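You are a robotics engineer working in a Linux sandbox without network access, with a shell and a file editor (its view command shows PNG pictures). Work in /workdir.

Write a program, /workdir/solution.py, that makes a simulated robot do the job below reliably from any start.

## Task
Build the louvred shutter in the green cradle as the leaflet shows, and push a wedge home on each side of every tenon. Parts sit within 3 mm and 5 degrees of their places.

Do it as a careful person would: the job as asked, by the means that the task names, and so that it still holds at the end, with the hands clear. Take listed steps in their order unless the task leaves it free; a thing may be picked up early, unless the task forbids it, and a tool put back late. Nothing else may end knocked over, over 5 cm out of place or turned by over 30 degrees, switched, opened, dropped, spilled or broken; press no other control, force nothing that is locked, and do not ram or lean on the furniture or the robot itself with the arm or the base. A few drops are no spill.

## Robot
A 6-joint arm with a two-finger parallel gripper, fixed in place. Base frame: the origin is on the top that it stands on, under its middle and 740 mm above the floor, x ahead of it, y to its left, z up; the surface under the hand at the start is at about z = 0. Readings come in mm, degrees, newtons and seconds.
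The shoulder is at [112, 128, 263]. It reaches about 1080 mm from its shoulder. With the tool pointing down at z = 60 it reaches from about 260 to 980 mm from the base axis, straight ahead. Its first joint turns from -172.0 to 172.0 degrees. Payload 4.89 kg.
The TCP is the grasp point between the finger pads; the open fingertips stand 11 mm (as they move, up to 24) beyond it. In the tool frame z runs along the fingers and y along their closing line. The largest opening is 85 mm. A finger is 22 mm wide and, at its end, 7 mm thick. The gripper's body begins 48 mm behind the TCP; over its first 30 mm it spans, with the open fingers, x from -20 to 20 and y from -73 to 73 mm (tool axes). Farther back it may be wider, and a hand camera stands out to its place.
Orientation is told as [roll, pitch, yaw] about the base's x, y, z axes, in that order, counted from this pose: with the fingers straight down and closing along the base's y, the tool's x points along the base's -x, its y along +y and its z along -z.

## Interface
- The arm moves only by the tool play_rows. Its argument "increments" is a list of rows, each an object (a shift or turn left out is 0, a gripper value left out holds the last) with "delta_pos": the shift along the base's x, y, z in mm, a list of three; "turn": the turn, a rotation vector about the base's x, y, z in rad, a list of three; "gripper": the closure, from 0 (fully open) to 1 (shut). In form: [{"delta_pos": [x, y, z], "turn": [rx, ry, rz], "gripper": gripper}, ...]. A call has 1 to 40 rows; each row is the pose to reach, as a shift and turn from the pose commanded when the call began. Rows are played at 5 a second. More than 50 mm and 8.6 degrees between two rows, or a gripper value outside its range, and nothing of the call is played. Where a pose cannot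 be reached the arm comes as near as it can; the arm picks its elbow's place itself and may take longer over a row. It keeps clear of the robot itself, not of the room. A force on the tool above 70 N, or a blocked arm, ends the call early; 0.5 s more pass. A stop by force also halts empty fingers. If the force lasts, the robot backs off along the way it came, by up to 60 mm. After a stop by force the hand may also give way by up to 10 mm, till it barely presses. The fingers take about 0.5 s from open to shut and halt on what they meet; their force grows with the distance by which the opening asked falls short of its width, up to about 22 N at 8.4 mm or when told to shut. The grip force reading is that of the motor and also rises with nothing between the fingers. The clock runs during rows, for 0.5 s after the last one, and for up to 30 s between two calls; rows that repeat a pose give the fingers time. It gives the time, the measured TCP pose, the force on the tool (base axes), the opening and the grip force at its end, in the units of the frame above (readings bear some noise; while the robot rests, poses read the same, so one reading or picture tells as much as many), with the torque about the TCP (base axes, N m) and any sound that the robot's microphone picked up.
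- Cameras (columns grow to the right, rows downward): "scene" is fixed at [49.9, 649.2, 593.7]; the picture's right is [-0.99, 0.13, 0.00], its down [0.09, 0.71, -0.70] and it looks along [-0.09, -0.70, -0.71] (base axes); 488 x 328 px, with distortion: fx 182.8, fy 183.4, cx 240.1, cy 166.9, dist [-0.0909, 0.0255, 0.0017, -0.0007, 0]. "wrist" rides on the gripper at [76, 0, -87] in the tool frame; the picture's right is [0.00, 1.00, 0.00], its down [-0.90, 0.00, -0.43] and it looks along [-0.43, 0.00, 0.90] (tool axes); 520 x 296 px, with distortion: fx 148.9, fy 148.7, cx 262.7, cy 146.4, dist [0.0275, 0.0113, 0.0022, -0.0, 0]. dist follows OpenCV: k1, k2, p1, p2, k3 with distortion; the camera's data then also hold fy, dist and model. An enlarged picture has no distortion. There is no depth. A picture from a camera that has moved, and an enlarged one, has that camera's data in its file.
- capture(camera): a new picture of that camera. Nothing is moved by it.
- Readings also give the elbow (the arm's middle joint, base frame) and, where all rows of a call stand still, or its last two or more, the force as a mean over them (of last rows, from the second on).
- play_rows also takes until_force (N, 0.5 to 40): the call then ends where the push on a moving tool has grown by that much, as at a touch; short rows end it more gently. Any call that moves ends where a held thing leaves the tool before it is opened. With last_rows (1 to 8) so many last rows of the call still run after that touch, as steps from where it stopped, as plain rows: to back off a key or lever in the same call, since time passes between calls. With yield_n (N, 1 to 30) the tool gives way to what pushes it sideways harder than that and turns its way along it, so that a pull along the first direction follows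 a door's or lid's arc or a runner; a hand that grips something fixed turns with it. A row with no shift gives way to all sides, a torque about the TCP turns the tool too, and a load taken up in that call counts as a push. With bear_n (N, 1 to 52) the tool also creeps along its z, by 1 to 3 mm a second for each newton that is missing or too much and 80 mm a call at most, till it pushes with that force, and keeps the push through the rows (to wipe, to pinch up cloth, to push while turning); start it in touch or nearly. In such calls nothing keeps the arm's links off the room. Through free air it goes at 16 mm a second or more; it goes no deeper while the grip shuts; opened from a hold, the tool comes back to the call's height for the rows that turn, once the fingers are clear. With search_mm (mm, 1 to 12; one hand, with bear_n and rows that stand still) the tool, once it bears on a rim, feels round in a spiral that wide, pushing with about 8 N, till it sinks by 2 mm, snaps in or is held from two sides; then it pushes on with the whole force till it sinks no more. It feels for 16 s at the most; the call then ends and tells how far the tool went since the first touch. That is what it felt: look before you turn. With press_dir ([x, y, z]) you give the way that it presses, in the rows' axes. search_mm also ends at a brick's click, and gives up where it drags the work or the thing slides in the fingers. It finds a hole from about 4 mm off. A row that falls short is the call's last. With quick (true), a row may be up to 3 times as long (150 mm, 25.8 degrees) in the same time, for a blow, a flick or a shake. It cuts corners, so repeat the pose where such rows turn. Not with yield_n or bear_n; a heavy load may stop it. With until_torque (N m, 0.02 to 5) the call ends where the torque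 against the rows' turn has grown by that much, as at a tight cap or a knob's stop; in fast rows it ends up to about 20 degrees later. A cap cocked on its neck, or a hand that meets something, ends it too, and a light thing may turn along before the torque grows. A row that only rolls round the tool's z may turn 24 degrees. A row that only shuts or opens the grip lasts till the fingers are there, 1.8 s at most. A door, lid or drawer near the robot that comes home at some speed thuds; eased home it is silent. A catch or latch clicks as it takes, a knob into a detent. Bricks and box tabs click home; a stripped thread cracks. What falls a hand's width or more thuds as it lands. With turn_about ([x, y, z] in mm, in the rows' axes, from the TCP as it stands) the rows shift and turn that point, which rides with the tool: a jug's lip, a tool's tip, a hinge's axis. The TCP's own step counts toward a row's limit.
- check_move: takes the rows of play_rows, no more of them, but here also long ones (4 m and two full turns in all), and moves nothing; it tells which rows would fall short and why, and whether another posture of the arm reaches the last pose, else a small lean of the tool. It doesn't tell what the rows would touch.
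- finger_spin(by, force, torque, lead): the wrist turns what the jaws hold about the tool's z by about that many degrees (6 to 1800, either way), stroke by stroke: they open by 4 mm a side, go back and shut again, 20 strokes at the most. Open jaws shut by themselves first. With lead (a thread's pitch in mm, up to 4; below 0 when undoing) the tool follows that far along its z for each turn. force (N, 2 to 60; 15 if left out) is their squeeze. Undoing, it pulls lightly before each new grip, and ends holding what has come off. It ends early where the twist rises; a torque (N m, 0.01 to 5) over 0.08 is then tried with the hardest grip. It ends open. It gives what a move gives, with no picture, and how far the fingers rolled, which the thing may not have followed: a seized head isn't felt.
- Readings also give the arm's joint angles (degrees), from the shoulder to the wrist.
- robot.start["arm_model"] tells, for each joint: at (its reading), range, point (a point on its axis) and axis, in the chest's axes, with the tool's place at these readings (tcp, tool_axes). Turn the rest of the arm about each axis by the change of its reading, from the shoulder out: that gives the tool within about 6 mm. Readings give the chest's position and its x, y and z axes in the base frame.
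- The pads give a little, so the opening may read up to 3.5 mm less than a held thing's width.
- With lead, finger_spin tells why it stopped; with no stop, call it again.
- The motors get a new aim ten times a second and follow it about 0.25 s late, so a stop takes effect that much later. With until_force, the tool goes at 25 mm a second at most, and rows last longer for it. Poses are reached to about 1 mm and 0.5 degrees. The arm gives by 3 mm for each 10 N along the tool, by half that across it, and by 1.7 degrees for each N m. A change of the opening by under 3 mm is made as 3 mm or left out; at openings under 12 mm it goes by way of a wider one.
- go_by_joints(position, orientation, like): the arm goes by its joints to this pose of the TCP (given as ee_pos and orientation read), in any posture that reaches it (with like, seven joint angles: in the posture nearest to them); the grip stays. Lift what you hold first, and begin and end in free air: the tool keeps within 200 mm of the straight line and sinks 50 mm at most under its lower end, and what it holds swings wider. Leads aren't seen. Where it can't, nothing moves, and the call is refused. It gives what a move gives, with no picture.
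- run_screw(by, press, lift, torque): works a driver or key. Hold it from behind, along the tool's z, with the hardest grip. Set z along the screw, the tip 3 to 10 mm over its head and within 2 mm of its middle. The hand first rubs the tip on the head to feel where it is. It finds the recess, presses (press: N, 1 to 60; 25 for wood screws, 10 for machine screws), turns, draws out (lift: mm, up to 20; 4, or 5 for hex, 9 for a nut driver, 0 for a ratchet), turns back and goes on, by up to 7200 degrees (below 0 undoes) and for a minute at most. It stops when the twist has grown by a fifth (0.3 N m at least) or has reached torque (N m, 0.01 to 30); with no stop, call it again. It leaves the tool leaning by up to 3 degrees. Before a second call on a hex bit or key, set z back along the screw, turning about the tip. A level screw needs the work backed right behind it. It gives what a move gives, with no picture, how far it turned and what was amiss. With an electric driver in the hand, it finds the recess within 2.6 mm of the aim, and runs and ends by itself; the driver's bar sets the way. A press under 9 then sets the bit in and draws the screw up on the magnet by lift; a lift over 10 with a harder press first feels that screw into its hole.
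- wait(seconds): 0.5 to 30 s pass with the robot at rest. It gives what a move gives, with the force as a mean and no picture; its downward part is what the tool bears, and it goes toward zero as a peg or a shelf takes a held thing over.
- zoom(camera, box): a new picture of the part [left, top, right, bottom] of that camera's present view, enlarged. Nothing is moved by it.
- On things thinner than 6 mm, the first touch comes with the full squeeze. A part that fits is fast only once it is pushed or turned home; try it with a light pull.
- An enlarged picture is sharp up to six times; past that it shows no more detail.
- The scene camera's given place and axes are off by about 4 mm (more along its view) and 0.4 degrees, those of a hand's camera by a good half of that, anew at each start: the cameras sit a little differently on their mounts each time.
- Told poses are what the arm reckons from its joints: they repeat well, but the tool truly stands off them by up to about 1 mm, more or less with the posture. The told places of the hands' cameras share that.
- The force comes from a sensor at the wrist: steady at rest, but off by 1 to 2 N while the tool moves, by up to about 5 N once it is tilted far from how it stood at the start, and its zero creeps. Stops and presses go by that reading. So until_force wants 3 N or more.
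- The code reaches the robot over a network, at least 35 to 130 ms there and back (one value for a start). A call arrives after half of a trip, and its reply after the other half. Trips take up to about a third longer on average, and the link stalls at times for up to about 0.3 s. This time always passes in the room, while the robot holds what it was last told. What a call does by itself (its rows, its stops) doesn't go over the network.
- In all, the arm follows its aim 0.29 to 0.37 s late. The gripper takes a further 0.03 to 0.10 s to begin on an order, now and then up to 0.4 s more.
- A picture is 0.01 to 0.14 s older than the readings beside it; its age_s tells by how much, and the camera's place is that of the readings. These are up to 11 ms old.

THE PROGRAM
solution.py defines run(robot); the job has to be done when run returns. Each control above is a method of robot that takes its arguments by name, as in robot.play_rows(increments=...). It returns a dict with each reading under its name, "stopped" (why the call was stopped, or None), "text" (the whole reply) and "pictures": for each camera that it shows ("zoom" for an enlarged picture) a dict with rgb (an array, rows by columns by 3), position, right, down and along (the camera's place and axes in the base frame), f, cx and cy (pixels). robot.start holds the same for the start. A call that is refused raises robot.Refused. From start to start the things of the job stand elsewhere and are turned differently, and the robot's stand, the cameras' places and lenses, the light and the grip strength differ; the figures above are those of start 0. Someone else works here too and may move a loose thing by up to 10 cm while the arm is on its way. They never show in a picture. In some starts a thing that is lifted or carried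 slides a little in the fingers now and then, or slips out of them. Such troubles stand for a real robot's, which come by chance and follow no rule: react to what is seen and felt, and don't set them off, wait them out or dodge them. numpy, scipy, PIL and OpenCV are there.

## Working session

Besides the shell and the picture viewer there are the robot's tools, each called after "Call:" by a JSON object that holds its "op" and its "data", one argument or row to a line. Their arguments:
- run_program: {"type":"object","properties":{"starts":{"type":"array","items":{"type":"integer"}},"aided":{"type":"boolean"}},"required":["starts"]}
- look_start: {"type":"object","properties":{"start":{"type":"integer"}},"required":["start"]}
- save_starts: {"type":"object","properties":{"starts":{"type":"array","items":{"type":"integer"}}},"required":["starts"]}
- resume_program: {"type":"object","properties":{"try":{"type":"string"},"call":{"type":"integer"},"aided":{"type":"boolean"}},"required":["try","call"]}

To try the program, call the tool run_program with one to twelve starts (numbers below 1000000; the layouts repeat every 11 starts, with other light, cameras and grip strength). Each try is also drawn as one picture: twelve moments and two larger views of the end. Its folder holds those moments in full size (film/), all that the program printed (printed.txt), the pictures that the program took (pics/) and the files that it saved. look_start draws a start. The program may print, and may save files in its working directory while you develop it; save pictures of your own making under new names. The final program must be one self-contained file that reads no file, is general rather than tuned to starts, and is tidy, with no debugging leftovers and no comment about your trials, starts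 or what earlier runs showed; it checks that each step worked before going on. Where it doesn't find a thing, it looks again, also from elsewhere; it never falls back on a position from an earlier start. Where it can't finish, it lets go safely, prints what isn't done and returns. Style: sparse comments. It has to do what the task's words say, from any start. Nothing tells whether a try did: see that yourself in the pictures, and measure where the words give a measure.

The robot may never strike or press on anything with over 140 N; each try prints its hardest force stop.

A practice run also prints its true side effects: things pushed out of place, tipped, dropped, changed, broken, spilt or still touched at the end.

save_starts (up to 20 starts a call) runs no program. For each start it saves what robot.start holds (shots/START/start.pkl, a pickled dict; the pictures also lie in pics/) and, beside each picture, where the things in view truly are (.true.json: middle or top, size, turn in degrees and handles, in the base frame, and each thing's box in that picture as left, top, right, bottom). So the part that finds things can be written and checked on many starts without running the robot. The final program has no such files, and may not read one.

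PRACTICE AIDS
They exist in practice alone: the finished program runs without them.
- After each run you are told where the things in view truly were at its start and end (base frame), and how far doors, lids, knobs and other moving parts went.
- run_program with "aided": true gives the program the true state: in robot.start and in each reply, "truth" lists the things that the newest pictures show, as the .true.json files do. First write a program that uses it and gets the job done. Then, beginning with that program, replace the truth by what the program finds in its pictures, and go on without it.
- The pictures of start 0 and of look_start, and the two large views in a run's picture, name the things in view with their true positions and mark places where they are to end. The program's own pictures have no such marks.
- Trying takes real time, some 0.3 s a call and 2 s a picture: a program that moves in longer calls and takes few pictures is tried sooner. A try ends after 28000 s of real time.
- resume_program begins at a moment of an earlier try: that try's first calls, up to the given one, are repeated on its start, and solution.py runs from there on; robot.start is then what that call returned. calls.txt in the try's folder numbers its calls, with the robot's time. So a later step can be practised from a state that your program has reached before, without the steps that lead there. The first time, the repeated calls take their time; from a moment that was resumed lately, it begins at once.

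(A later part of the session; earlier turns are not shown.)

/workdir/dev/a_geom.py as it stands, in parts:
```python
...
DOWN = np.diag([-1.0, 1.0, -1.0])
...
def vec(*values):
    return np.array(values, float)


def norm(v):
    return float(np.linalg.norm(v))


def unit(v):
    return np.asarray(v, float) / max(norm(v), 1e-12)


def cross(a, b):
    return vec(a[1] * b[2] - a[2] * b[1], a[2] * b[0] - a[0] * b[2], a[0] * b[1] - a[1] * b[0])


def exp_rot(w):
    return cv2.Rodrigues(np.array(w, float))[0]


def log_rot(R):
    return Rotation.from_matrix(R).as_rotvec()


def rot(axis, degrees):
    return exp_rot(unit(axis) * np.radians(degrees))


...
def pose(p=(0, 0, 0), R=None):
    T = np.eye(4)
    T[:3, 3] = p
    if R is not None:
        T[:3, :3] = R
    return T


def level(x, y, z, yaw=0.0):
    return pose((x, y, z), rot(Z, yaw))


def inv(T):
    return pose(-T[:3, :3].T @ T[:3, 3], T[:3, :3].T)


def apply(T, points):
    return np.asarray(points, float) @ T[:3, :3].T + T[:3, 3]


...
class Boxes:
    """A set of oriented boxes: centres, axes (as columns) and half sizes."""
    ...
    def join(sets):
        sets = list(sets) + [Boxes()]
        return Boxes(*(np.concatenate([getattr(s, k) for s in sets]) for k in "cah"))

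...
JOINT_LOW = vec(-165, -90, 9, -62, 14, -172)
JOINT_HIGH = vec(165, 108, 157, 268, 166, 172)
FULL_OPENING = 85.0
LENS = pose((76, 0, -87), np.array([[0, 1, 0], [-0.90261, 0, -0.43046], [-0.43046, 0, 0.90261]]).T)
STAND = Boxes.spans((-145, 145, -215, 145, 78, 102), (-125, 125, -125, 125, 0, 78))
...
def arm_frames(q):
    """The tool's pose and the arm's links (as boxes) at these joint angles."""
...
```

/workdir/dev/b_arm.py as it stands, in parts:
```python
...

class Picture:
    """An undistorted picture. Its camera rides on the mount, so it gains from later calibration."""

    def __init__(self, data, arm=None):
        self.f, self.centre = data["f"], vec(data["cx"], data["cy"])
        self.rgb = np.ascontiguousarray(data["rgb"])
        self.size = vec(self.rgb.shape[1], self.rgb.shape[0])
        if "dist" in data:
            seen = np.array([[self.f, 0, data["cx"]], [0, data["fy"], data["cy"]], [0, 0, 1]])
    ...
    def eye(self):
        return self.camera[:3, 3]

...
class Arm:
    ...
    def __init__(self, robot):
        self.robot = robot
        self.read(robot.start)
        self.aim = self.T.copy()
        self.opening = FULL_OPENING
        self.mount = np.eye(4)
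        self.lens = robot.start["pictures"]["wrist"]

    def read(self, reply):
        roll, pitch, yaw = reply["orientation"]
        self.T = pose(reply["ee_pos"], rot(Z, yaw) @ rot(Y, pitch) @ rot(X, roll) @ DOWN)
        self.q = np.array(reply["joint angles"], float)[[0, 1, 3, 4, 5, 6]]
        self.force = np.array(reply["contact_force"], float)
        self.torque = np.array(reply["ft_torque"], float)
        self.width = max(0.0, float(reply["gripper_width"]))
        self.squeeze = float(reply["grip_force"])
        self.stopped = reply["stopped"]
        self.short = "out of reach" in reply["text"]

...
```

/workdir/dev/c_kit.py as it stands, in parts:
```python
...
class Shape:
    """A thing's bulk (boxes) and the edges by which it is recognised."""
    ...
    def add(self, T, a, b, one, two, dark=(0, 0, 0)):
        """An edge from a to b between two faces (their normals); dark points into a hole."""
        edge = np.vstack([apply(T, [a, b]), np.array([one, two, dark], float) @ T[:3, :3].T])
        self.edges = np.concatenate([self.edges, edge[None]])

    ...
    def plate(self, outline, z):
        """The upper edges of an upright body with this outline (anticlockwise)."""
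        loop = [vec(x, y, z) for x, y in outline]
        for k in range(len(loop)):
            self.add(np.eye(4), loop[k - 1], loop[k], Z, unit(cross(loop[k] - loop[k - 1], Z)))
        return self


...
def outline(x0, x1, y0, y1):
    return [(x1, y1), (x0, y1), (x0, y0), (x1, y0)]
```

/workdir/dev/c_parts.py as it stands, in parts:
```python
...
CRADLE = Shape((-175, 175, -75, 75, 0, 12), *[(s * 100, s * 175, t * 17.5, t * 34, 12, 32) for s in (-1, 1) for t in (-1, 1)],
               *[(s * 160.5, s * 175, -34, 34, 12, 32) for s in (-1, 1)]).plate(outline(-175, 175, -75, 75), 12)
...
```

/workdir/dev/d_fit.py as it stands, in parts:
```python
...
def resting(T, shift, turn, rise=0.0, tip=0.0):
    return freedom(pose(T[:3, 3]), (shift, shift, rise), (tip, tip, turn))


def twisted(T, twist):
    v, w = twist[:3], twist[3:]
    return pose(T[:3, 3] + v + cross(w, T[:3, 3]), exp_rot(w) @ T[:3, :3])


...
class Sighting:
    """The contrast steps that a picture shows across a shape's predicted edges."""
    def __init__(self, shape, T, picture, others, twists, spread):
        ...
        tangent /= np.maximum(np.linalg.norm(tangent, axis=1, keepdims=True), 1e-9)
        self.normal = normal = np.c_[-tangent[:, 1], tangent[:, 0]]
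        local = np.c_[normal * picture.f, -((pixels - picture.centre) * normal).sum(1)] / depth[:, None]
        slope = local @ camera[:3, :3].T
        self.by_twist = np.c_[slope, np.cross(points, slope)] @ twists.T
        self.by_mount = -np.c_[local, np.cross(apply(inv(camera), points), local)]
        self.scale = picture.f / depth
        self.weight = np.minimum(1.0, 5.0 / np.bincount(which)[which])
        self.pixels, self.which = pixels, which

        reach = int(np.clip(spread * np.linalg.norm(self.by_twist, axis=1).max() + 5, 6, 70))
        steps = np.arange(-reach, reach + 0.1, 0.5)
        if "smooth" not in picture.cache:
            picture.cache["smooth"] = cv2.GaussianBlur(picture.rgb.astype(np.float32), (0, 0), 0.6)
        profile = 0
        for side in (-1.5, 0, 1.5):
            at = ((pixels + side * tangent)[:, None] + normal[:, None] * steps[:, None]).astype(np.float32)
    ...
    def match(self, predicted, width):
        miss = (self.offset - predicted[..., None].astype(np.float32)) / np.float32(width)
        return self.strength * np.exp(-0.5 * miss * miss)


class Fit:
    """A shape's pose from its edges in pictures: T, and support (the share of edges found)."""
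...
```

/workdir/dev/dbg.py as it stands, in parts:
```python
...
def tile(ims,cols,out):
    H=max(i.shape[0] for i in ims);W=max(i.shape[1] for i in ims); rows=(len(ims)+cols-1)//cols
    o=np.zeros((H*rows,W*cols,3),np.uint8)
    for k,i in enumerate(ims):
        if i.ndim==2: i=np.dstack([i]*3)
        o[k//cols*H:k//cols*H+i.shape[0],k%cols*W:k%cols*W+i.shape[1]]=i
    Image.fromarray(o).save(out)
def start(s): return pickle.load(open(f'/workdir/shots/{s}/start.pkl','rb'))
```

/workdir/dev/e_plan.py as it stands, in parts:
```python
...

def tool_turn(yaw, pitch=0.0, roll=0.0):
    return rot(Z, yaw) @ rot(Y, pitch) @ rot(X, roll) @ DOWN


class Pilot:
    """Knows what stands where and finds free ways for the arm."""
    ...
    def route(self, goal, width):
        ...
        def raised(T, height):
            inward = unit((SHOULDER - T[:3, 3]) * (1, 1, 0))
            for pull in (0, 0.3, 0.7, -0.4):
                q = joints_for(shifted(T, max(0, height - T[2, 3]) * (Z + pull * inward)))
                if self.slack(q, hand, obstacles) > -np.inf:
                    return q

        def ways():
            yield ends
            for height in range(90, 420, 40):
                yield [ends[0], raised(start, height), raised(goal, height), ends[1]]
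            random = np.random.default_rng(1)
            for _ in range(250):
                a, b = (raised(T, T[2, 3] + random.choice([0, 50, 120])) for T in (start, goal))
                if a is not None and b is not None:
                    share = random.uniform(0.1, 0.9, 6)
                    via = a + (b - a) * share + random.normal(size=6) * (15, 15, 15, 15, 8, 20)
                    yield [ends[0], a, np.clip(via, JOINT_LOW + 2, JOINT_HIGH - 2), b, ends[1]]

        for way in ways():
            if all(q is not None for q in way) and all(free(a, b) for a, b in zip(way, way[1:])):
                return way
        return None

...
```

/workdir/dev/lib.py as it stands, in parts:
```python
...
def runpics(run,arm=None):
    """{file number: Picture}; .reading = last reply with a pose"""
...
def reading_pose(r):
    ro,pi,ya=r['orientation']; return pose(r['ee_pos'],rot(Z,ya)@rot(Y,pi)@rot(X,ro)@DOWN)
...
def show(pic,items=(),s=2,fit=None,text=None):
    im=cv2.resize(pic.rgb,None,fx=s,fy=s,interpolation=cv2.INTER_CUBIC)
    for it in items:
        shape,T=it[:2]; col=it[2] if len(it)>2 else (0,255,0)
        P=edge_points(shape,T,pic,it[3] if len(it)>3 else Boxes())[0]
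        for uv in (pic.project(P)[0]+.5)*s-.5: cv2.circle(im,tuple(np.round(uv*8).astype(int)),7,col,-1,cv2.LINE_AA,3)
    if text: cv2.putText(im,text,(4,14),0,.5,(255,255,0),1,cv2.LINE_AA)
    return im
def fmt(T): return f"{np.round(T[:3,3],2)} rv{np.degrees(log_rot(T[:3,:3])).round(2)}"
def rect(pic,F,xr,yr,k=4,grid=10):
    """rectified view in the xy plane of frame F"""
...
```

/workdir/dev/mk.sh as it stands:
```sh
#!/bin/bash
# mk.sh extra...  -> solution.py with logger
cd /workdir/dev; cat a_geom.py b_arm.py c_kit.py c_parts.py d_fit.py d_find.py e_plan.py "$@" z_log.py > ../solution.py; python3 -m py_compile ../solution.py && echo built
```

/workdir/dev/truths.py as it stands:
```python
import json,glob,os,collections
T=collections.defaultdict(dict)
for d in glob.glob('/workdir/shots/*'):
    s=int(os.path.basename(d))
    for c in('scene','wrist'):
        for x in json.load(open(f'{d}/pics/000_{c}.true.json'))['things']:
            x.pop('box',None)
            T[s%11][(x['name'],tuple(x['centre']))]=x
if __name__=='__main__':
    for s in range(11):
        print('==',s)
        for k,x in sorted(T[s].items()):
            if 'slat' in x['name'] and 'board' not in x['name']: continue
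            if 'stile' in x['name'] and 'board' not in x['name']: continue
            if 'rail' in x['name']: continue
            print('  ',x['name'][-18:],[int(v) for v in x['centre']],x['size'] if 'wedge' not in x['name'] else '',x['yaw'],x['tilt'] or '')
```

```bash
cd /workdir/dev && python3 - <<'EOF'
s=open('e_plan.py').read()
a=s.index("            random = np.random.default_rng(1)"); b=s.index("        for way in ways():")
s=s[:a]+'''            random, detours = np.random.default_rng(1), []
            lifts = [[raised(T, T[2, 3] + rise) for rise in (0, 50, 120)] for T in (start, goal)]
            for _ in range(400):
                a, b = (options[random.integers(3)] for options in lifts)
                if a is not None and b is not None:
                    via = a + (b - a) * random.uniform(0.1, 0.9, 6) + random.normal(size=6) * (12, 12, 12, 12, 8, 15)
                    way = [ends[0], a, np.clip(via, JOINT_LOW + 2, JOINT_HIGH - 2), b, ends[1]]
                    if arm_frames(way[2])[0][2, 3] < 480:
                        detours.append(way)
            yield from sorted(detours, key=lambda way: np.linalg.norm(np.diff(way, axis=0), axis=1).sum())

'''+s[b:]
open('e_plan.py','w').write(s)
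EOF
./mk.sh e6.py; python3 fake.py 7 3 | grep -E "rows|maxz [5-9]|trouble"
```

```text
built
move 5 [534.  86.  92.] [ 0.  0. 15.] maxz 92
move 10 [730. 128.  96.] [ 16.   0. -45.] maxz 96
7 rows 176 2.4741668701171875
move 8 [290. 196.  95.] [-0. -0. -0.] maxz 96
3 rows 194 9.313429594039917
```

Call:
{"op": "run_program", "data": {
  "starts": [7,3]
}}

```text
start 7: the program ran to its end; ended at 74 s after 54 calls; force stops 0; side effects: none; picture: runs/014_start7/film.png
truly, at the start (base frame, mm): lower stile middle [832.0, 387.0, 23.0], turned -53.0 degrees; upper stile middle [891.0, 431.0, 23.0], turned -53.0 degrees; tenoned rail middle [692.0, 419.0, 76.0], turned -143.0 degrees; tenoned rail middle [759.0, 331.0, 76.0], turned -143.0 degrees; tenoned rail middle [959.0, 205.0, 17.0], turned -122.0 degrees; oak slat middle [336.0, 25.0, 64.0], turned -135.0 degrees; oak slat middle [288.0, -23.0, 64.0], turned -135.0 degrees; oak slat middle [392.0, -32.0, 64.0], turned -135.0 degrees; oak slat middle [344.0, -80.0, 64.0], turned -135.0 degrees; oak slat middle [449.0, -88.0, 64.0], turned -135.0 degrees; oak slat middle [401.0, -136.0, 64.0], turned -135.0 degrees; oak slat middle [506.0, -145.0, 64.0], turned -135.0 degrees; oak slat middle [457.0, -193.0, 64.0], turned -135.0 degrees; small walnut wedge middle [164.0, -72.0, 17.0], turned -92.0 degrees; small walnut wedge middle [248.0, 104.0, 17.0], turned -38.0 degrees; small walnut wedge middle [357.0, -237.0, 25.0], turned -122.0 degrees
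truly, at the end (base frame, mm): lower stile middle [832.0, 387.0, 23.0], turned -53.0 degrees; upper stile middle [891.0, 431.0, 23.0], turned -53.0 degrees; tenoned rail middle [692.0, 419.0, 76.0], turned -143.0 degrees; tenoned rail middle [759.0, 331.0, 76.0], turned -143.0 degrees; tenoned rail middle [959.0, 205.0, 17.0], turned -122.0 degrees; oak slat middle [336.0, 25.0, 64.0], turned -135.0 degrees; oak slat middle [288.0, -23.0, 64.0], turned -135.0 degrees; oak slat middle [392.0, -32.0, 64.0], turned -135.0 degrees; oak slat middle [344.0, -80.0, 64.0], turned -135.0 degrees; oak slat middle [449.0, -88.0, 64.0], turned -135.0 degrees; oak slat middle [401.0, -136.0, 64.0], turned -135.0 degrees; oak slat middle [506.0, -145.0, 64.0], turned -135.0 degrees; oak slat middle [457.0, -193.0, 64.0], turned -135.0 degrees; small walnut wedge middle [164.0, -72.0, 17.0], turned -92.0 degrees; small walnut wedge middle [248.0, 104.0, 17.0], turned -38.0 degrees; small walnut wedge middle [357.0, -237.0, 25.0], turned -122.0 degrees

start 3: the program ran to its end; ended at 79 s after 54 calls; force stops 0; side effects: none; picture: runs/014_start3/film.png
truly, at the start (base frame, mm): lower stile middle [69.0, 393.0, 23.0], turned 36.0 degrees; upper stile middle [26.0, 453.0, 23.0], turned 36.0 degrees; tenoned rail middle [35.0, 254.0, 76.0], turned -54.0 degrees; tenoned rail middle [124.0, 319.0, 76.0], turned -54.0 degrees; tenoned rail middle [337.0, 461.0, 19.0], turned 121.0 degrees; oak slat middle [435.0, -124.0, 64.0], turned -45.0 degrees; oak slat middle [483.0, -172.0, 64.0], turned -45.0 degrees; oak slat middle [491.0, -67.0, 64.0], turned -45.0 degrees; oak slat middle [540.0, -115.0, 64.0], turned -45.0 degrees; oak slat middle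 [548.0, -11.0, 64.0], turned -45.0 degrees; oak slat middle [596.0, -59.0, 64.0], turned -45.0 degrees; oak slat middle [605.0, 46.0, 64.0], turned -45.0 degrees; oak slat middle [653.0, -2.0, 64.0], turned -45.0 degrees; small walnut wedge middle [408.0, -305.0, 17.0], turned -132.0 degrees; small walnut wedge middle [568.0, -224.0, 25.0], turned -37.0 degrees; small walnut wedge middle [658.0, -71.0, 25.0], turned 134.0 degrees
truly, at the end (base frame, mm): lower stile middle [69.0, 393.0, 23.0], turned 36.0 degrees; upper stile middle [26.0, 453.0, 23.0], turned 36.0 degrees; tenoned rail middle [35.0, 254.0, 76.0], turned -54.0 degrees; tenoned rail middle [124.0, 319.0, 76.0], turned -54.0 degrees; tenoned rail middle [337.0, 461.0, 19.0], turned 121.0 degrees; oak slat middle [435.0, -124.0, 64.0], turned -45.0 degrees; oak slat middle [483.0, -172.0, 64.0], turned -45.0 degrees; oak slat middle [491.0, -67.0, 64.0], turned -45.0 degrees; oak slat middle [540.0, -115.0, 64.0], turned -45.0 degrees; small walnut wedge middle [408.0, -305.0, 17.0], turned -132.0 degrees; small walnut wedge middle [568.0, -224.0, 25.0], turned -37.0 degrees; small walnut wedge middle [613.0, 109.0, 17.0], turned 36.0 degrees; small walnut wedge middle [699.0, 28.0, 17.0], turned -99.0 degrees; stile parts board middle [76.0, 383.0, 11.0], turned -54.0 degrees; shutter cradle middle [346.0, 148.0, 16.0], turned -45.0 degrees; louvred shutter leaflet middle [544.0, 346.0, 133.0], turned -45.0 degrees
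```

```bash
ls /workdir/runs | tail -2
```

```text
014_start3
014_start7
```

```bash
cd /workdir/dev && cat > t9.py <<'EOF'
from lib import *
P=runpics('014_start3')
for k,p in list(P.items())[:14]:
    M=inv(reading_pose(p.reading)@LENS)@p.told
    print(k,M[:3,3].round(2),np.degrees(log_rot(M[:3,:3])).round(2),np.round(p.reading['ee_pos'],1),np.round(p.told[:3,3],1))
tile([p.rgb for p in list(P.values())[1::2]],3,'../pics/m.png')
EOF
python3 t9.py
```

```text
3 [-0.1   0.6   0.86] [ 0.06  0.09 -0.1 ] [327.5 127.9 419.2] [366.6 167.  519.5]
5 [-0.21  0.73  0.58] [ 0.05  0.09 -0.06] [327.8 127.8 418.7] [366.7 167.  519.3]
9 [-0.09 -0.68  0.25] [-0.09 -0.04 -0.11] [390.2 189.7 171.1] [350.1 149.4 271.6]
11 [ 0.05 -0.54  0.28] [-0.1  -0.04 -0.05] [390.2 189.4 171. ] [350.1 149.3 271.5]
15 [-0.19  0.45  1.03] [ 0.09  0.04 -0.01] [296.   95.8 185. ] [349.2 149.3 271. ]
17 [-0.26  0.39  1.  ] [ 0.08  0.07 -0.06] [296.   95.8 185. ] [349.2 149.4 271. ]
20 [-0.29  0.21  0.26] [-0.06  0.06 -0.02] [418.5  81.1 193. ] [397.1 101.8 304.3]
22 [-0.27  0.33  0.31] [ 0.01  0.06 -0.07] [418.4  81.2 193.1] [397.  102.  304.3]
25 [ 0.16 -0.25  0.22] [-0.09  0.01 -0.02] [470.  136.9  96.8] [399.4 100.3 180.4]
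27 [ 0.32 -0.25  0.22] [-0.09 -0.07 -0.04] [469.9 136.9  96.8] [399.3 100.3 180.4]
29 [ 0.47 -0.44 -0.03] [-0.05 -0.02 -0.1 ] [419.4  88.6 111.1] [394.3  -3.3 176.7]
32 [ 0.47 -0.38 -0.1 ] [-0.03 -0.06 -0.1 ] [419.4  88.6 111.3] [394.3  -3.3 177. ]
34 [-0.19 -0.68  0.12] [-0.03  0.05 -0.1 ] [337.4 270.6  96.1] [300.5 199.7 179.6]
36 [ 0.03 -0.64  0.12] [-0.   -0.01 -0.03] [337.5 270.4  96.1] [300.6 199.4 179.5]
```

View /workdir/pics/m.png

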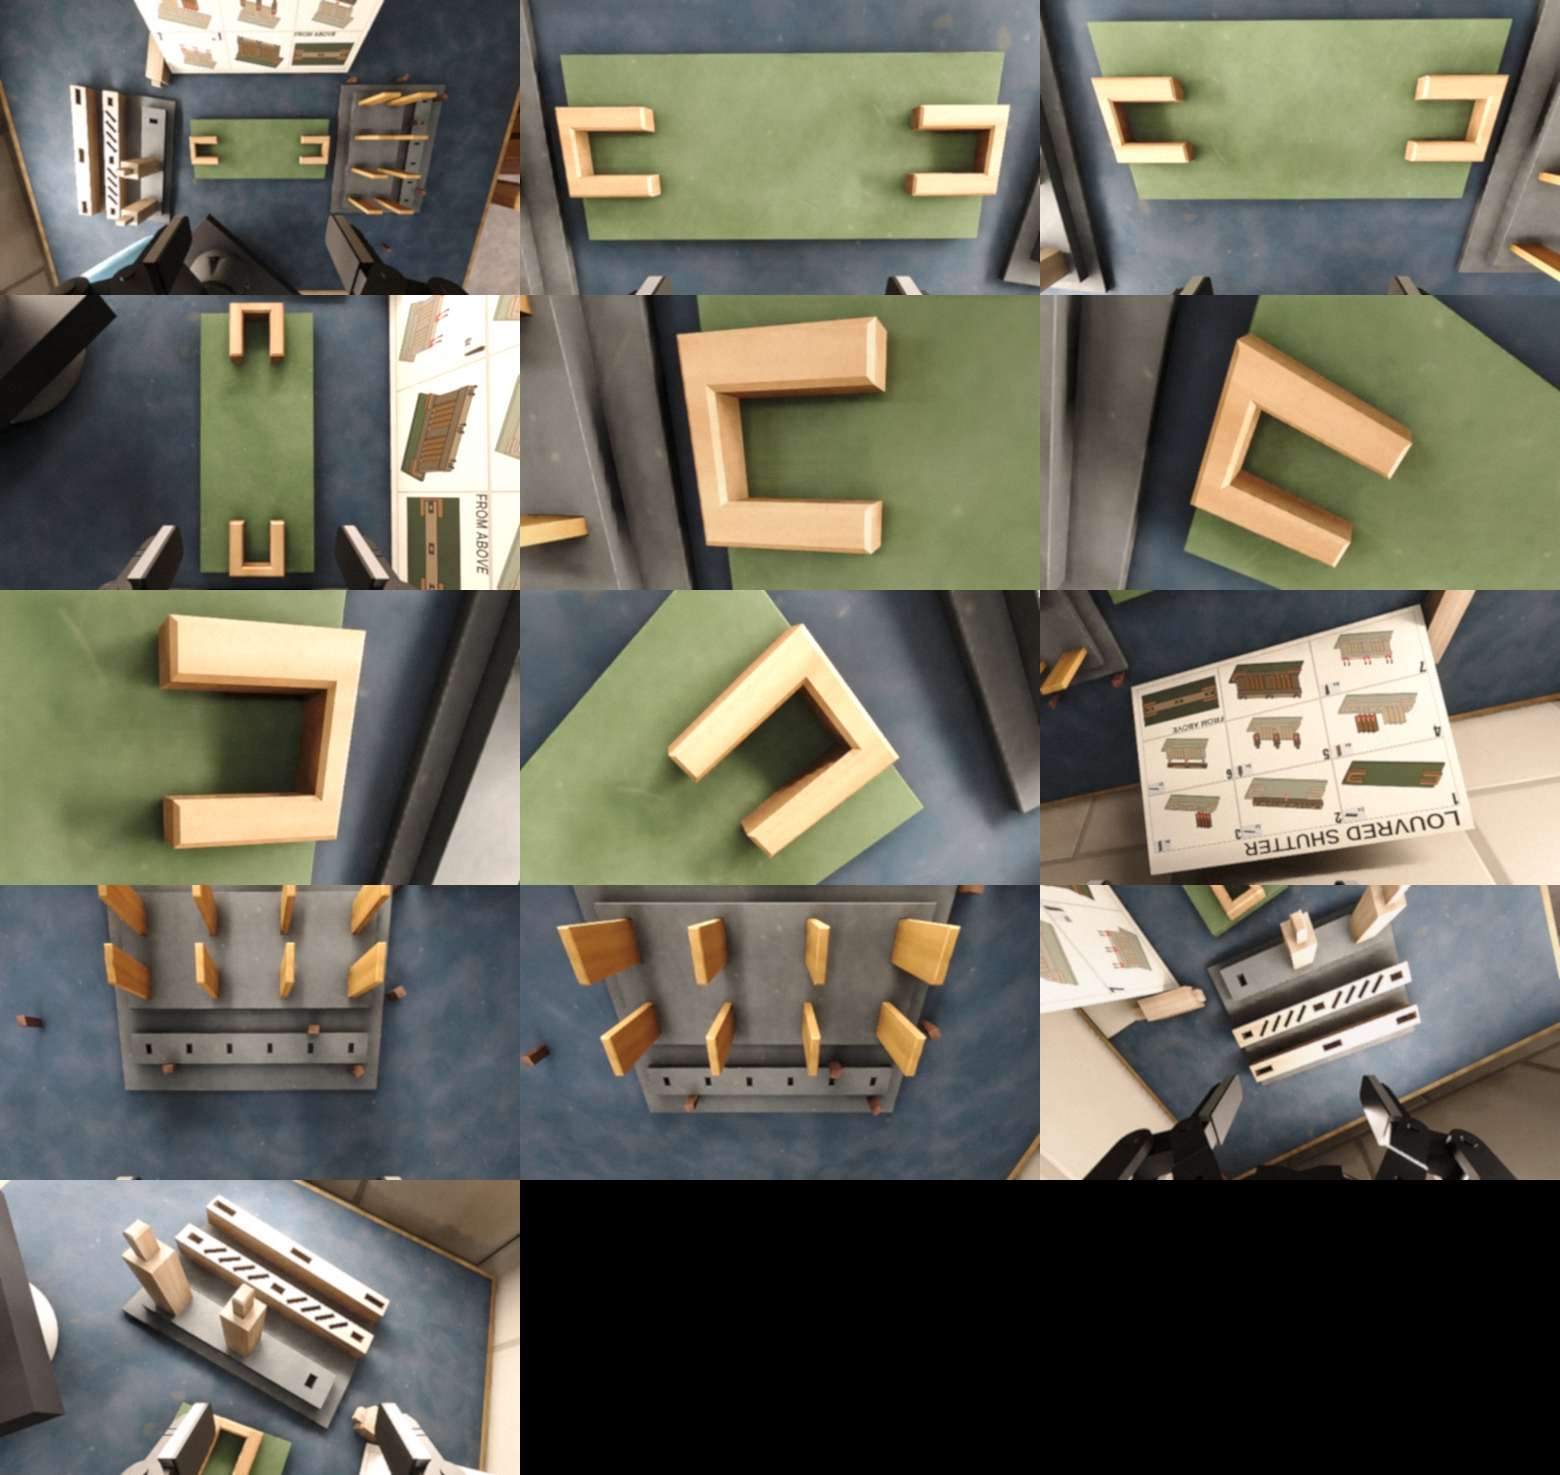

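```bash
cd /workdir/dev && cat > t9.py <<'EOF'
from lib import *
np.set_printoptions(linewidth=200,suppress=True)
for run in ('014_start3','014_start7'):
    P=list(runpics(run).values())[1::2]
    A=[];B=[];W=[]
    for p in P:
        T=reading_pose(p.reading); C=T@LENS
        A.append(np.c_[T[:3,:3],np.eye(3)]); B.append(p.told[:3,3]-C[:3,3]); W.append(np.degrees(log_rot(p.told[:3,:3]@C[:3,:3].T)))
    A=np.vstack(A); x=np.linalg.lstsq(A,np.concatenate(B),rcond=None)[0]; r=(np.concatenate(B)-A@x).reshape(-1,3)
    y=np.linalg.lstsq(A,np.concatenate(W),rcond=None)[0]; rw=(np.concatenate(W)-A@y).reshape(-1,3)
    print(run,x.round(2),r.std(0).round(2),y.round(3),rw.std(0).round(3))
    for p,b,w in zip(P,B,W): print(np.round(p.reading['ee_pos']),np.round(p.reading['orientation']),b.round(2),w.round(2))
EOF
python3 t9.py
```

```text
014_start3 [-0.26  0.05 -0.08 -0.48 -0.32 -0.46] [0.14 0.15 0.15] [ 0.009  0.013  0.036  0.02  -0.08   0.093] [0.026 0.026 0.033]
[328. 128. 419.] [   0.   12. -135.] [-0.75 -0.45 -0.4 ] [-0.02 -0.08  0.08]
[390. 189. 171.] [ 0. 12. 45.] [-0.36 -0.29 -0.4 ] [ 0.03 -0.11  0.03]
[296.  96. 185.] [   0.   -0. -135.] [-0.74 -0.37 -0.73] [ 0.03 -0.08  0.08]
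[418.  81. 193.] [  0.  26. -45.] [ 0.04 -0.43 -0.31] [ 0.05 -0.03  0.07]
[470. 137.  97.] [-16.   0.  45.] [-0.25  0.06 -0.38] [-0.   -0.12  0.03]
[419.  89. 111.] [ -0. -14.  75.] [-0.55 -0.23 -0.16] [-0.   -0.12  0.04]
[338. 270.  96.] [16.  0. 45.] [-0.47 -0.28 -0.36] [-0.01 -0.02  0.02]
[290. 196.  95.] [0. 0. 0.] [-0.1  -0.55 -0.4 ] [ 0.   -0.07  0.1 ]
[423. 183. 443.] [  0. -28.  30.] [-0.16 -0.12 -0.24] [ 0.   -0.06  0.11]
[ 669. -170.  329.] [  0.  12. -45.] [-0.12 -0.38 -0.5 ] [ 0.03 -0.09  0.02]
[576. -76. 274.] [  0. -14. -45.] [-0.31 -0.3  -0.09] [ 0.05 -0.03  0.04]
[ 84. 455. 243.] [  0.  12. 105.] [-0.79 -0.12 -0.6 ] [ 0.04 -0.09  0.03]
[247. 296. 218.] [ 16.  40. -15.] [-0.24 -0.24 -0.74] [-0.01 -0.04  0.14]
014_start7 [-0.25 -0.01 -0.05  0.46  0.33 -0.59] [0.12 0.14 0.16] [ 0.008  0.017 -0.035  0.042 -0.041  0.043] [0.02  0.029 0.032]
[588. 138. 419.] [ -0.  12. 135.] [ 0.31  0.36 -0.3 ] [ 0.   -0.06  0.05]
[650.  76. 171.] [  0.  12. -45.] [ 0.72  0.02 -0.7 ] [ 0.04 -0.05  0.13]
[570. 155. 171.] [  0.  12. 135.] [ 0.23  0.58 -0.4 ] [ 0.02 -0.08  0.11]
[679. 184. 192.] [ 0. 26. 45.] [ 0.66  0.55 -0.61] [ 0.06 -0.04  0.03]
[590.  73.  68.] [-0. 26. 15.] [ 0.47  0.32 -0.71] [ 0.07 -0.04  0.09]
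[534.  87.  92.] [-0.  0. 15.] [ 0.94  0.44 -0.83] [ 0.01 -0.04  0.07]
[731. 128.  96.] [ 16.   0. -45.] [ 0.5  -0.17 -0.68] [0.08 0.04 0.12]
[679. 176. 111.] [  0. -14. -75.] [ 0.6   0.37 -0.63] [ 0.07 -0.07  0.11]
[643.  42. 443.] [  0. -28. -60.] [ 0.66  0.23 -0.41] [0.03 0.02 0.04]
[ 307. -222.  332.] [  16.   12. -135.] [ 0.21  0.06 -0.54] [ 0.05 -0.04  0.04]
[ 384. -111.  274.] [  -0.  -14. -135.] [ 0.18  0.16 -0.53] [ 0.05 -0.03  0.1 ]
[838. 309. 332.] [  16.   12. -135.] [ 0.19  0.17 -0.4 ] [ 0.06 -0.03  0.06]
[757. 218. 218.] [  16.   40. -105.] [ 0.39  0.31 -0.79] [ 0.02 -0.05  0.07]
```

```bash
cd /workdir/dev && python3 - <<'EOF'
s=open('a_geom.py').read()
s=s.replace("LENS = pose((76, 0, -87)","LENS = pose((75.75, 0, -87)")
open('a_geom.py','w').write(s)
s=open('b_arm.py').read()
s=s.replace("""        self.read(robot.start)
        self.aim = self.T.copy()
        self.opening = FULL_OPENING
        self.mount = np.eye(4)
        self.lens = robot.start["pictures"]["wrist"]
""","""        self.mount, self.bias = np.eye(4), np.eye(4)
        self.lens = robot.start["pictures"]["wrist"]
        self.read(robot.start)
        # Poses are counted as the wrist camera's place tells them.
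        tool = Picture(self.lens, self).tool
        self.bias = pose(tool[:3, 3] - self.T[:3, 3], tool[:3, :3] @ self.T[:3, :3].T)
        self.read(robot.start)
        self.aim, self.opening = self.T.copy(), FULL_OPENING
""")
s=s.replace("""        self.T = pose(reply["ee_pos"], rot(Z, yaw) @ rot(Y, pitch) @ rot(X, roll) @ DOWN)""",
"""        self.T = pose(self.bias[:3, 3] + reply["ee_pos"], self.bias[:3, :3] @ tool_turn(yaw, pitch, roll))""")
s=s.replace('''class Picture:''','''def tool_turn(yaw, pitch=0.0, roll=0.0):
    return rot(Z, yaw) @ rot(Y, pitch) @ rot(X, roll) @ DOWN


class Picture:''')
open('b_arm.py','w').write(s)
s=open('e_plan.py').read()
s=s.replace('''def tool_turn(yaw, pitch=0.0, roll=0.0):
    return rot(Z, yaw) @ rot(Y, pitch) @ rot(X, roll) @ DOWN


''','')
open('e_plan.py','w').write(s)
s=open('d_fit.py').read()
s=s.replace("self.pixels, self.which = pixels, which","self.points, self.pixels, self.which = points, pixels, which")
open('d_fit.py','w').write(s)
EOF
cat > ba.py <<'EOF'
from lib import *
np.set_printoptions(linewidth=200,suppress=True,precision=2)
def bundle(make,par,sig,items,widths=(8,6,4,3,2,1.5,1.2,1,1),cal=True,shift=0.25,verbose=True):
    """items: list of dict(T,pics,tw(fn),others); par dict; sig dict of prior sigmas. Shares dims; mounts per arm."""
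    names=[k for k in par if sig.get(k,0)>0]; p0=dict(par); par=dict(par)
    arms=list({id(p.arm):p.arm for it in items for p in it['pics'] if p.arm}.values()) if cal else []
    for a in arms: a.m=getattr(a,'m',np.zeros(6))
    for width in widths:
        sh=make(**par); dE=[(make(**{**par,k:par[k]+0.01}).edges[:,:2]-sh.edges[:,:2])/0.01*sig[k] for k in names]
        n=len(names)+6*len(arms); blocks=[]
        for it in items:
            it['twists']=it['tw'](it['T']); it['at']=n; n+=len(it['twists'])
            for p in it['pics']:
                s=Sighting(sh,it['T'],p,it.get('others',Boxes()),np.zeros((1,6))+1e-9,0) if width<3 else Sighting(sh,it['T'],p,it.get('others',Boxes()),it['twists'],1.0)
                if s.count<5: continue
                s2=Sighting(sh,it['T'],p,it.get('others',Boxes()),np.eye(6),0)
                blocks.append((it,p,s,s2.by_twist,n)); n+=3
        known=np.zeros(n); known[:len(names)]=[(par[k]-p0[k])/sig[k] for k in names]
        for i,a in enumerate(arms): known[len(names)+6*i:len(names)+6*i+6]=a.m
        x=np.zeros(n)
        for rep in range(3):
            L=np.eye(n); R=-known.copy(); res=[]
            for it,p,s,bt,at in blocks:
                J=np.zeros((s.count,n)); T=it['T']; e=sh.edges[s.which]; loc=apply(inv(T),s.points)
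                t=(((loc-e[:,0])*(e[:,1]-e[:,0])).sum(1)/((e[:,1]-e[:,0])**2).sum(1))[:,None]
                for k,d in enumerate(dE): J[:,k]=(((d[s.which,0]*(1-t)+d[s.which,1]*t)@T[:3,:3].T)*bt[:,:3]).sum(1)
                if p.arm in arms: i=len(names)+6*arms.index(p.arm); J[:,i:i+6]=s.by_mount*Fit.MOUNT_DOUBT
                J[:,it['at']:it['at']+len(it['twists'])]=bt@it['twists'].T
                J[:,at:at+2]=shift*s.normal*s.scale[:,None]
                m=s.match(J@x,width); pick=np.arange(s.count),m.argmax(1); J[:,at+2]=0.4*s.darker[pick]
                miss=s.offset[pick]-J@x; m=s.strength[pick]*np.exp(-.5*(miss/width)**2); tr=m/(m+.12)
                w=s.weight*tr*np.sqrt(s.strength[pick])/.25; L+=J.T@(J*w[:,None]); R+=J.T@(w*s.offset[pick])
                res.append((tr.mean(),np.sqrt((tr*miss**2).sum()/tr.sum()),*(shift*x[at:at+2]),.4*x[at+2]))
            x=np.linalg.solve(L,R)
        for k,nm in enumerate(names): par[nm]+=x[k]*sig[nm]
        for i,a in enumerate(arms):
            d=x[len(names)+6*i:len(names)+6*i+6]; a.m=a.m+d; d=d*Fit.MOUNT_DOUBT; a.mount=a.mount@pose(d[:3],exp_rot(d[3:]))
        for it in items: it['T']=twisted(it['T'],x[it['at']:it['at']+len(it['twists'])]@it['twists'])
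    sd=np.sqrt(np.diag(np.linalg.inv(L)))
    print(' '.join(f"{nm}={par[nm]:.2f}({sd[k]*sig[nm]:.2f})" for k,nm in enumerate(names)))
    if verbose:
        for i,a in enumerate(arms): print('mount',a.mount[:3,3],np.degrees(log_rot(a.mount[:3,:3])),'sd',sd[len(names)+6*i:len(names)+6*i+6]*np.r_[2.5,2.5,2.5,.25,.25,.25])
        for it in items: print(fmt(it['T']))
        print(np.array(res).T)
    return par
EOF
cat > t10.py <<'EOF'
from ba import *
def make(px,py,pz,x0,x1,xi,yi,yo,h,c):
    sh=Shape((-px,px,-py,py,0,pz),*[(s*x0,s*x1,t*yi,t*yo,pz,h-c) for s in(-1,1) for t in(-1,1)],*[(s*xi,s*x1,-yo,yo,pz,h-c) for s in(-1,1)],
      *[(s*(x0+c),s*(x1-c),t*(yi+c),t*(yo-c),pz,h) for s in(-1,1) for t in(-1,1)],*[(s*(xi+c),s*(x1-c),-yo+c,yo-c,pz,h) for s in(-1,1)])
    sh.plate(outline(-px,px,-py,py),pz)
    for s in(-1,1):
        def U(c): return [(s*x,s*y) for x,y in [(x1-c,yo-c),(x0+c,yo-c),(x0+c,yi+c),(xi+c,yi+c),(xi+c,-yi-c),(x0+c,-yi-c),(x0+c,-yo+c),(x1-c,-yo+c)]]
        sh.plate(U(0),h-c); sh.plate(U(c),h)
        for k in range(8):
            a,b=vec(*U(0)[k-1],pz),vec(*U(0)[k],pz); n=unit(cross(b-a,Z)); sh.add(np.eye(4),a,b,n,n)
    return sh
par=dict(px=175,py=75,pz=12,x0=100,x1=172,xi=160.5,yi=17.5,yo=34,h=32,c=2.)
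items=[]
for run,T in(('014_start3',level(346,148,0,-45)),('014_start7',level(610,115,0,-45))):
    P=list(runpics(run).values())[1::2]
    f=Fit(CRADLE,T,P[1:4],resting(T,3,1),calibrate=True); print(fmt(f.T),f.support,fmt(P[0].arm.mount)); P[0].arm.m=np.r_[P[0].arm.mount[:3,3],log_rot(P[0].arm.mount[:3,:3])]/Fit.MOUNT_DOUBT
    items.append(dict(T=f.T,pics=P[:8],tw=lambda T:resting(T,3,1)))
par=bundle(make,par,{**{k:3 for k in par},'c':1,'h':.3},items)
sh=make(**par)
tile([show(it['pics'][k],[(sh,it['T'])],1.5) for it in items for k in(1,4)],2,'../pics/m.png')
pickle.dump([(it['T'],it['pics'][0].arm.mount) for it in items],open('cal014.pkl','wb'))
EOF
python3 t10.py
```

```text
[346.61 148.49   0.  ] rv[  0.     0.   -44.71] 0.822878398947666 [ 1.42  0.93 -1.39] rv[ 0.11 -0.17 -0.12]
[611.01 113.26   0.  ] rv[  0.     0.   -45.67] 0.160502596633532 [ 0.37 -0.19  1.47] rv[ 0.01  0.04 -0.04]
px=172.82(0.15) py=74.98(0.09) pz=15.21(0.25) x0=104.84(0.08) x1=172.14(0.15) xi=160.31(0.14) yi=17.32(0.05) yo=34.03(0.06) h=31.22(0.24) c=-0.04(0.02)
mount [ 1.12  0.23 -0.67] [ 0.04 -0.21  0.24] sd [0.18 0.24 0.26 0.04 0.03 0.04]
mount [ 1.91 -3.97  1.37] [-0.57 -0.34  0.1 ] sd [0.81 0.67 0.54 0.11 0.14 0.23]
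[346.42 148.25   0.  ] rv[  0.     0.   -45.05]
[614.77 114.62   0.  ] rv[  0.     0.   -45.82]
[[ 0.84  0.83  0.84  0.84  0.83  0.84  0.84  0.82  0.26  0.1   0.09  0.21  0.03  0.06  0.07  0.12]
 [ 0.45  0.43  0.39  0.45  0.25  0.26  0.16  0.23  0.91  0.88  0.95  0.94  0.87  1.13  0.93  0.81]
 [-0.55 -0.07  0.42 -0.5   0.66 -0.07  0.01  0.09 -0.12 -0.01  0.03  0.14 -0.    0.01 -0.04 -0.04]
 [-0.35  0.25 -0.06  0.11  0.41 -0.38 -0.04  0.06 -0.14  0.07  0.08 -0.02 -0.    0.03  0.    0.03]
 [ 0.16  0.09  0.11 -0.11  0.01  0.14  0.07  0.13  0.13  0.01 -0.02 -0.06  0.    0.    0.02 -0.04]]
```

View /workdir/pics/m.png

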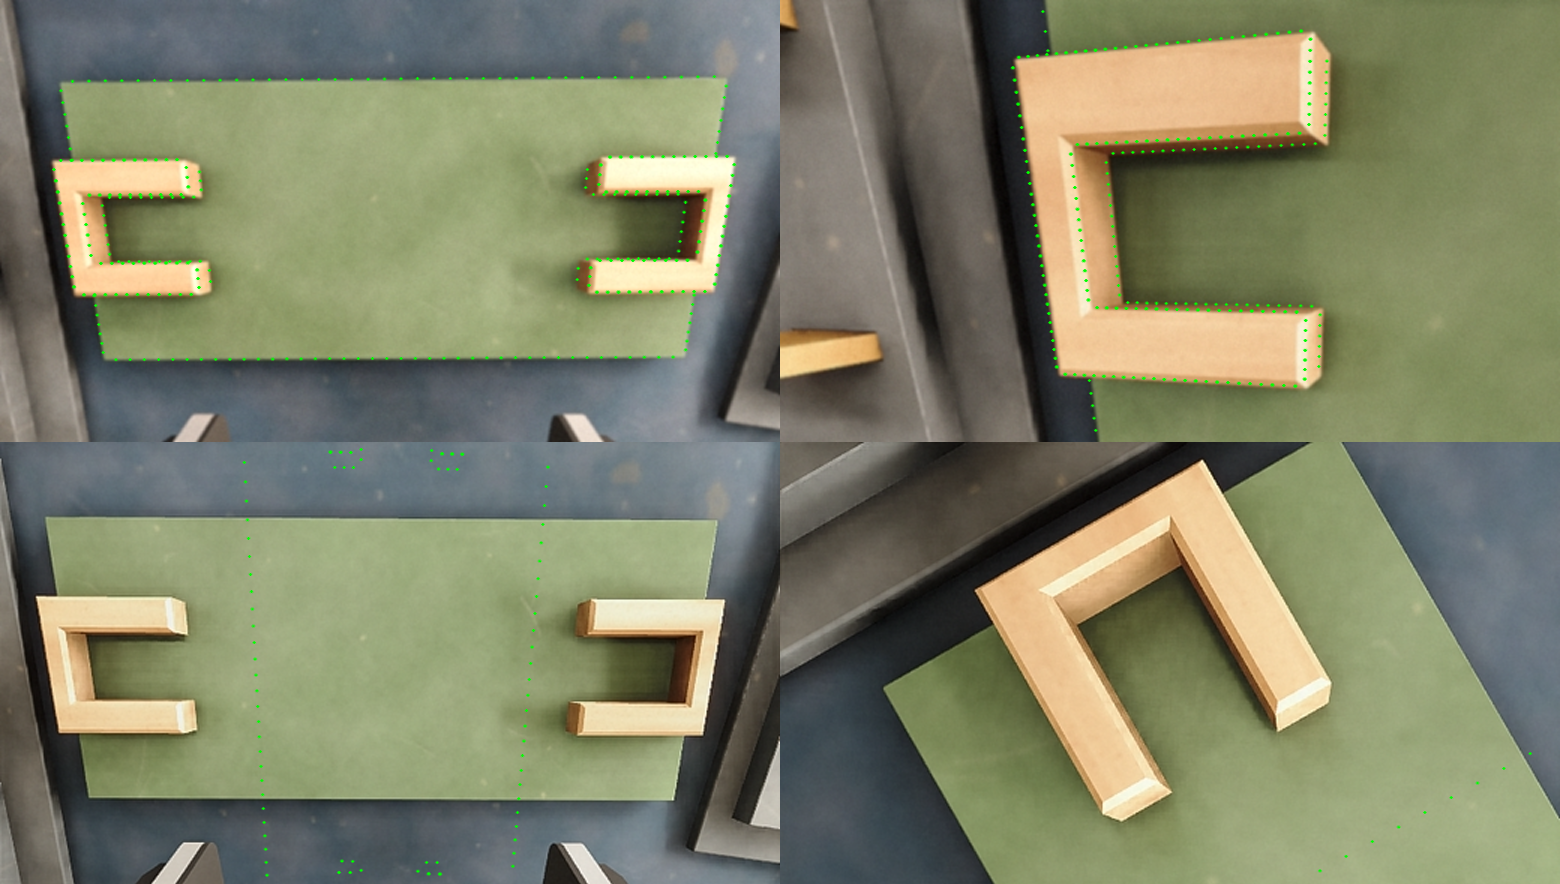

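```bash
cd /workdir/dev && cat > t10.py <<'EOF'
from ba import *
def make(px,py,pz,x0,x1,xi,yi,yo,h,c,cv,ce):
    sh=Shape((-px,px,-py,py,0,pz),*[(s*x0,s*x1,t*yi,t*yo,pz,h-cv) for s in(-1,1) for t in(-1,1)],*[(s*xi,s*x1,-yo,yo,pz,h-cv) for s in(-1,1)],
      *[(s*(x0+c),s*(x1),t*(yi+c),t*(yo-c),pz,h) for s in(-1,1) for t in(-1,1)],*[(s*(xi+c),s*(x1),-yo+c,yo-c,pz,h) for s in(-1,1)])
    sh.plate(outline(-px,px,-py,py),pz)
    for s in(-1,1):
        def U(c,e): return [(s*x,s*y) for x,y in [(x1-e,yo-c),(x0+c,yo-c),(x0+c,yi+c),(xi+c,yi+c),(xi+c,-yi-c),(x0+c,-yi-c),(x0+c,-yo+c),(x1-e,-yo+c)]]
        sh.plate(U(0,0),h-cv); sh.plate(U(c,ce),h)
        for k in range(8):
            a,b=vec(*U(0,0)[k-1],pz),vec(*U(0,0)[k],pz); n=unit(cross(b-a,Z)); sh.add(np.eye(4),a,b,n,n)
    return sh
par=dict(px=172.5,py=75,pz=14,x0=104.5,x1=172.5,xi=160.4,yi=17.4,yo=34.4,h=32,c=2.5,cv=2.5,ce=0)
items=[]
for run,T in(('014_start3',level(346,148,0,-45)),('014_start7',level(610,115,0,-135))):
    P=list(runpics(run).values())[1::2]
    f=Fit(make(**par),T,P[1:4],resting(T,3,1),calibrate=True); print(fmt(f.T),f.support,fmt(P[0].arm.mount)); P[0].arm.m=np.r_[P[0].arm.mount[:3,3],log_rot(P[0].arm.mount[:3,:3])]/Fit.MOUNT_DOUBT
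    items.append(dict(T=f.T,pics=P[:8],tw=lambda T:resting(T,3,1)))
par=bundle(make,par,{**{k:2 for k in par},'c':.3,'cv':.3,'h':.3,'ce':0},items,widths=(2.5,2,1.5,1.2,1,1,1))
sh=make(**par)
pickle.dump([(it['T'],it['pics'][0].arm.mount) for it in items],open('cal014.pkl','wb'))
it=items[1]; P=list(runpics('014_start7',it['pics'][0].arm).values())[1::2]
from truths import T as TT
S=np.mean([x['centre'] for x in TT[7].values() if x['name']=='oak slat'],0)
tile([show(P[k],[(sh,it['T'])],1.5) for k in(4,6)]+[rect(P[9],level(S[0],S[1],22,-135),(-100,180),(-180,180),2)[:,:].transpose(1,0,2)[::-1].copy(),rect(P[8],it['T']@level(0,190,0)@pose(R=rot(X,62)),(-240,240),(-30,330),1.5)],2,'../pics/m.png')
EOF
python3 t10.py
```

```text
[346.42 148.22   0.  ] rv[  0.     0.   -44.62] 0.669901576013513 [1.85 0.06 0.11] rv[ 0.1  -0.2  -0.23]
[609.48 112.72   0.  ] rv[  -0.    -0.  -135.1] 0.663284388877134 [1.39 2.   1.22] rv[-0.16 -0.01  0.03]
px=173.03(0.12) py=74.92(0.07) pz=12.41(0.21) x0=105.33(0.06) x1=169.81(0.11) xi=160.85(0.10) yi=17.63(0.03) yo=34.09(0.04) h=32.27(0.21) c=1.08(0.02) cv=3.86(0.06)
mount [ 1.43 -0.77  1.23] [ 0.02 -0.25  0.13] sd [0.19 0.24 0.23 0.04 0.04 0.04]
mount [2.09 2.81 2.71] [-0.13 -0.04  0.01] sd [0.19 0.21 0.24 0.04 0.04 0.06]
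[346.2  148.36   0.  ] rv[  0.     0.   -44.96]
[608.94 114.     0.  ] rv[  -0.     -0.   -135.07]
[[ 0.83  0.79  0.78  0.82  0.73  0.64  0.76  0.63  0.85  0.82  0.82  0.84  0.8   0.74  0.78  0.67]
 [ 0.54  0.59  0.61  0.55  0.57  0.55  0.59  0.86  0.38  0.55  0.53  0.52  0.56  0.52  0.6   0.6 ]
 [-0.35 -0.31  0.55 -0.38  0.01  0.17  0.42 -0.14 -0.31 -0.    0.45  0.02 -0.01 -0.13  0.02 -0.07]
 [-0.64 -0.18 -0.15 -0.07  0.23  0.36  0.16  0.31 -0.23 -0.21  0.05  0.23 -0.37  0.2  -0.01  0.3 ]
 [ 0.38  0.35  0.42  0.32  0.59  0.6   0.5  -0.42  0.15  0.13  0.19  0.12  0.2   0.42  0.34  0.23]]
```

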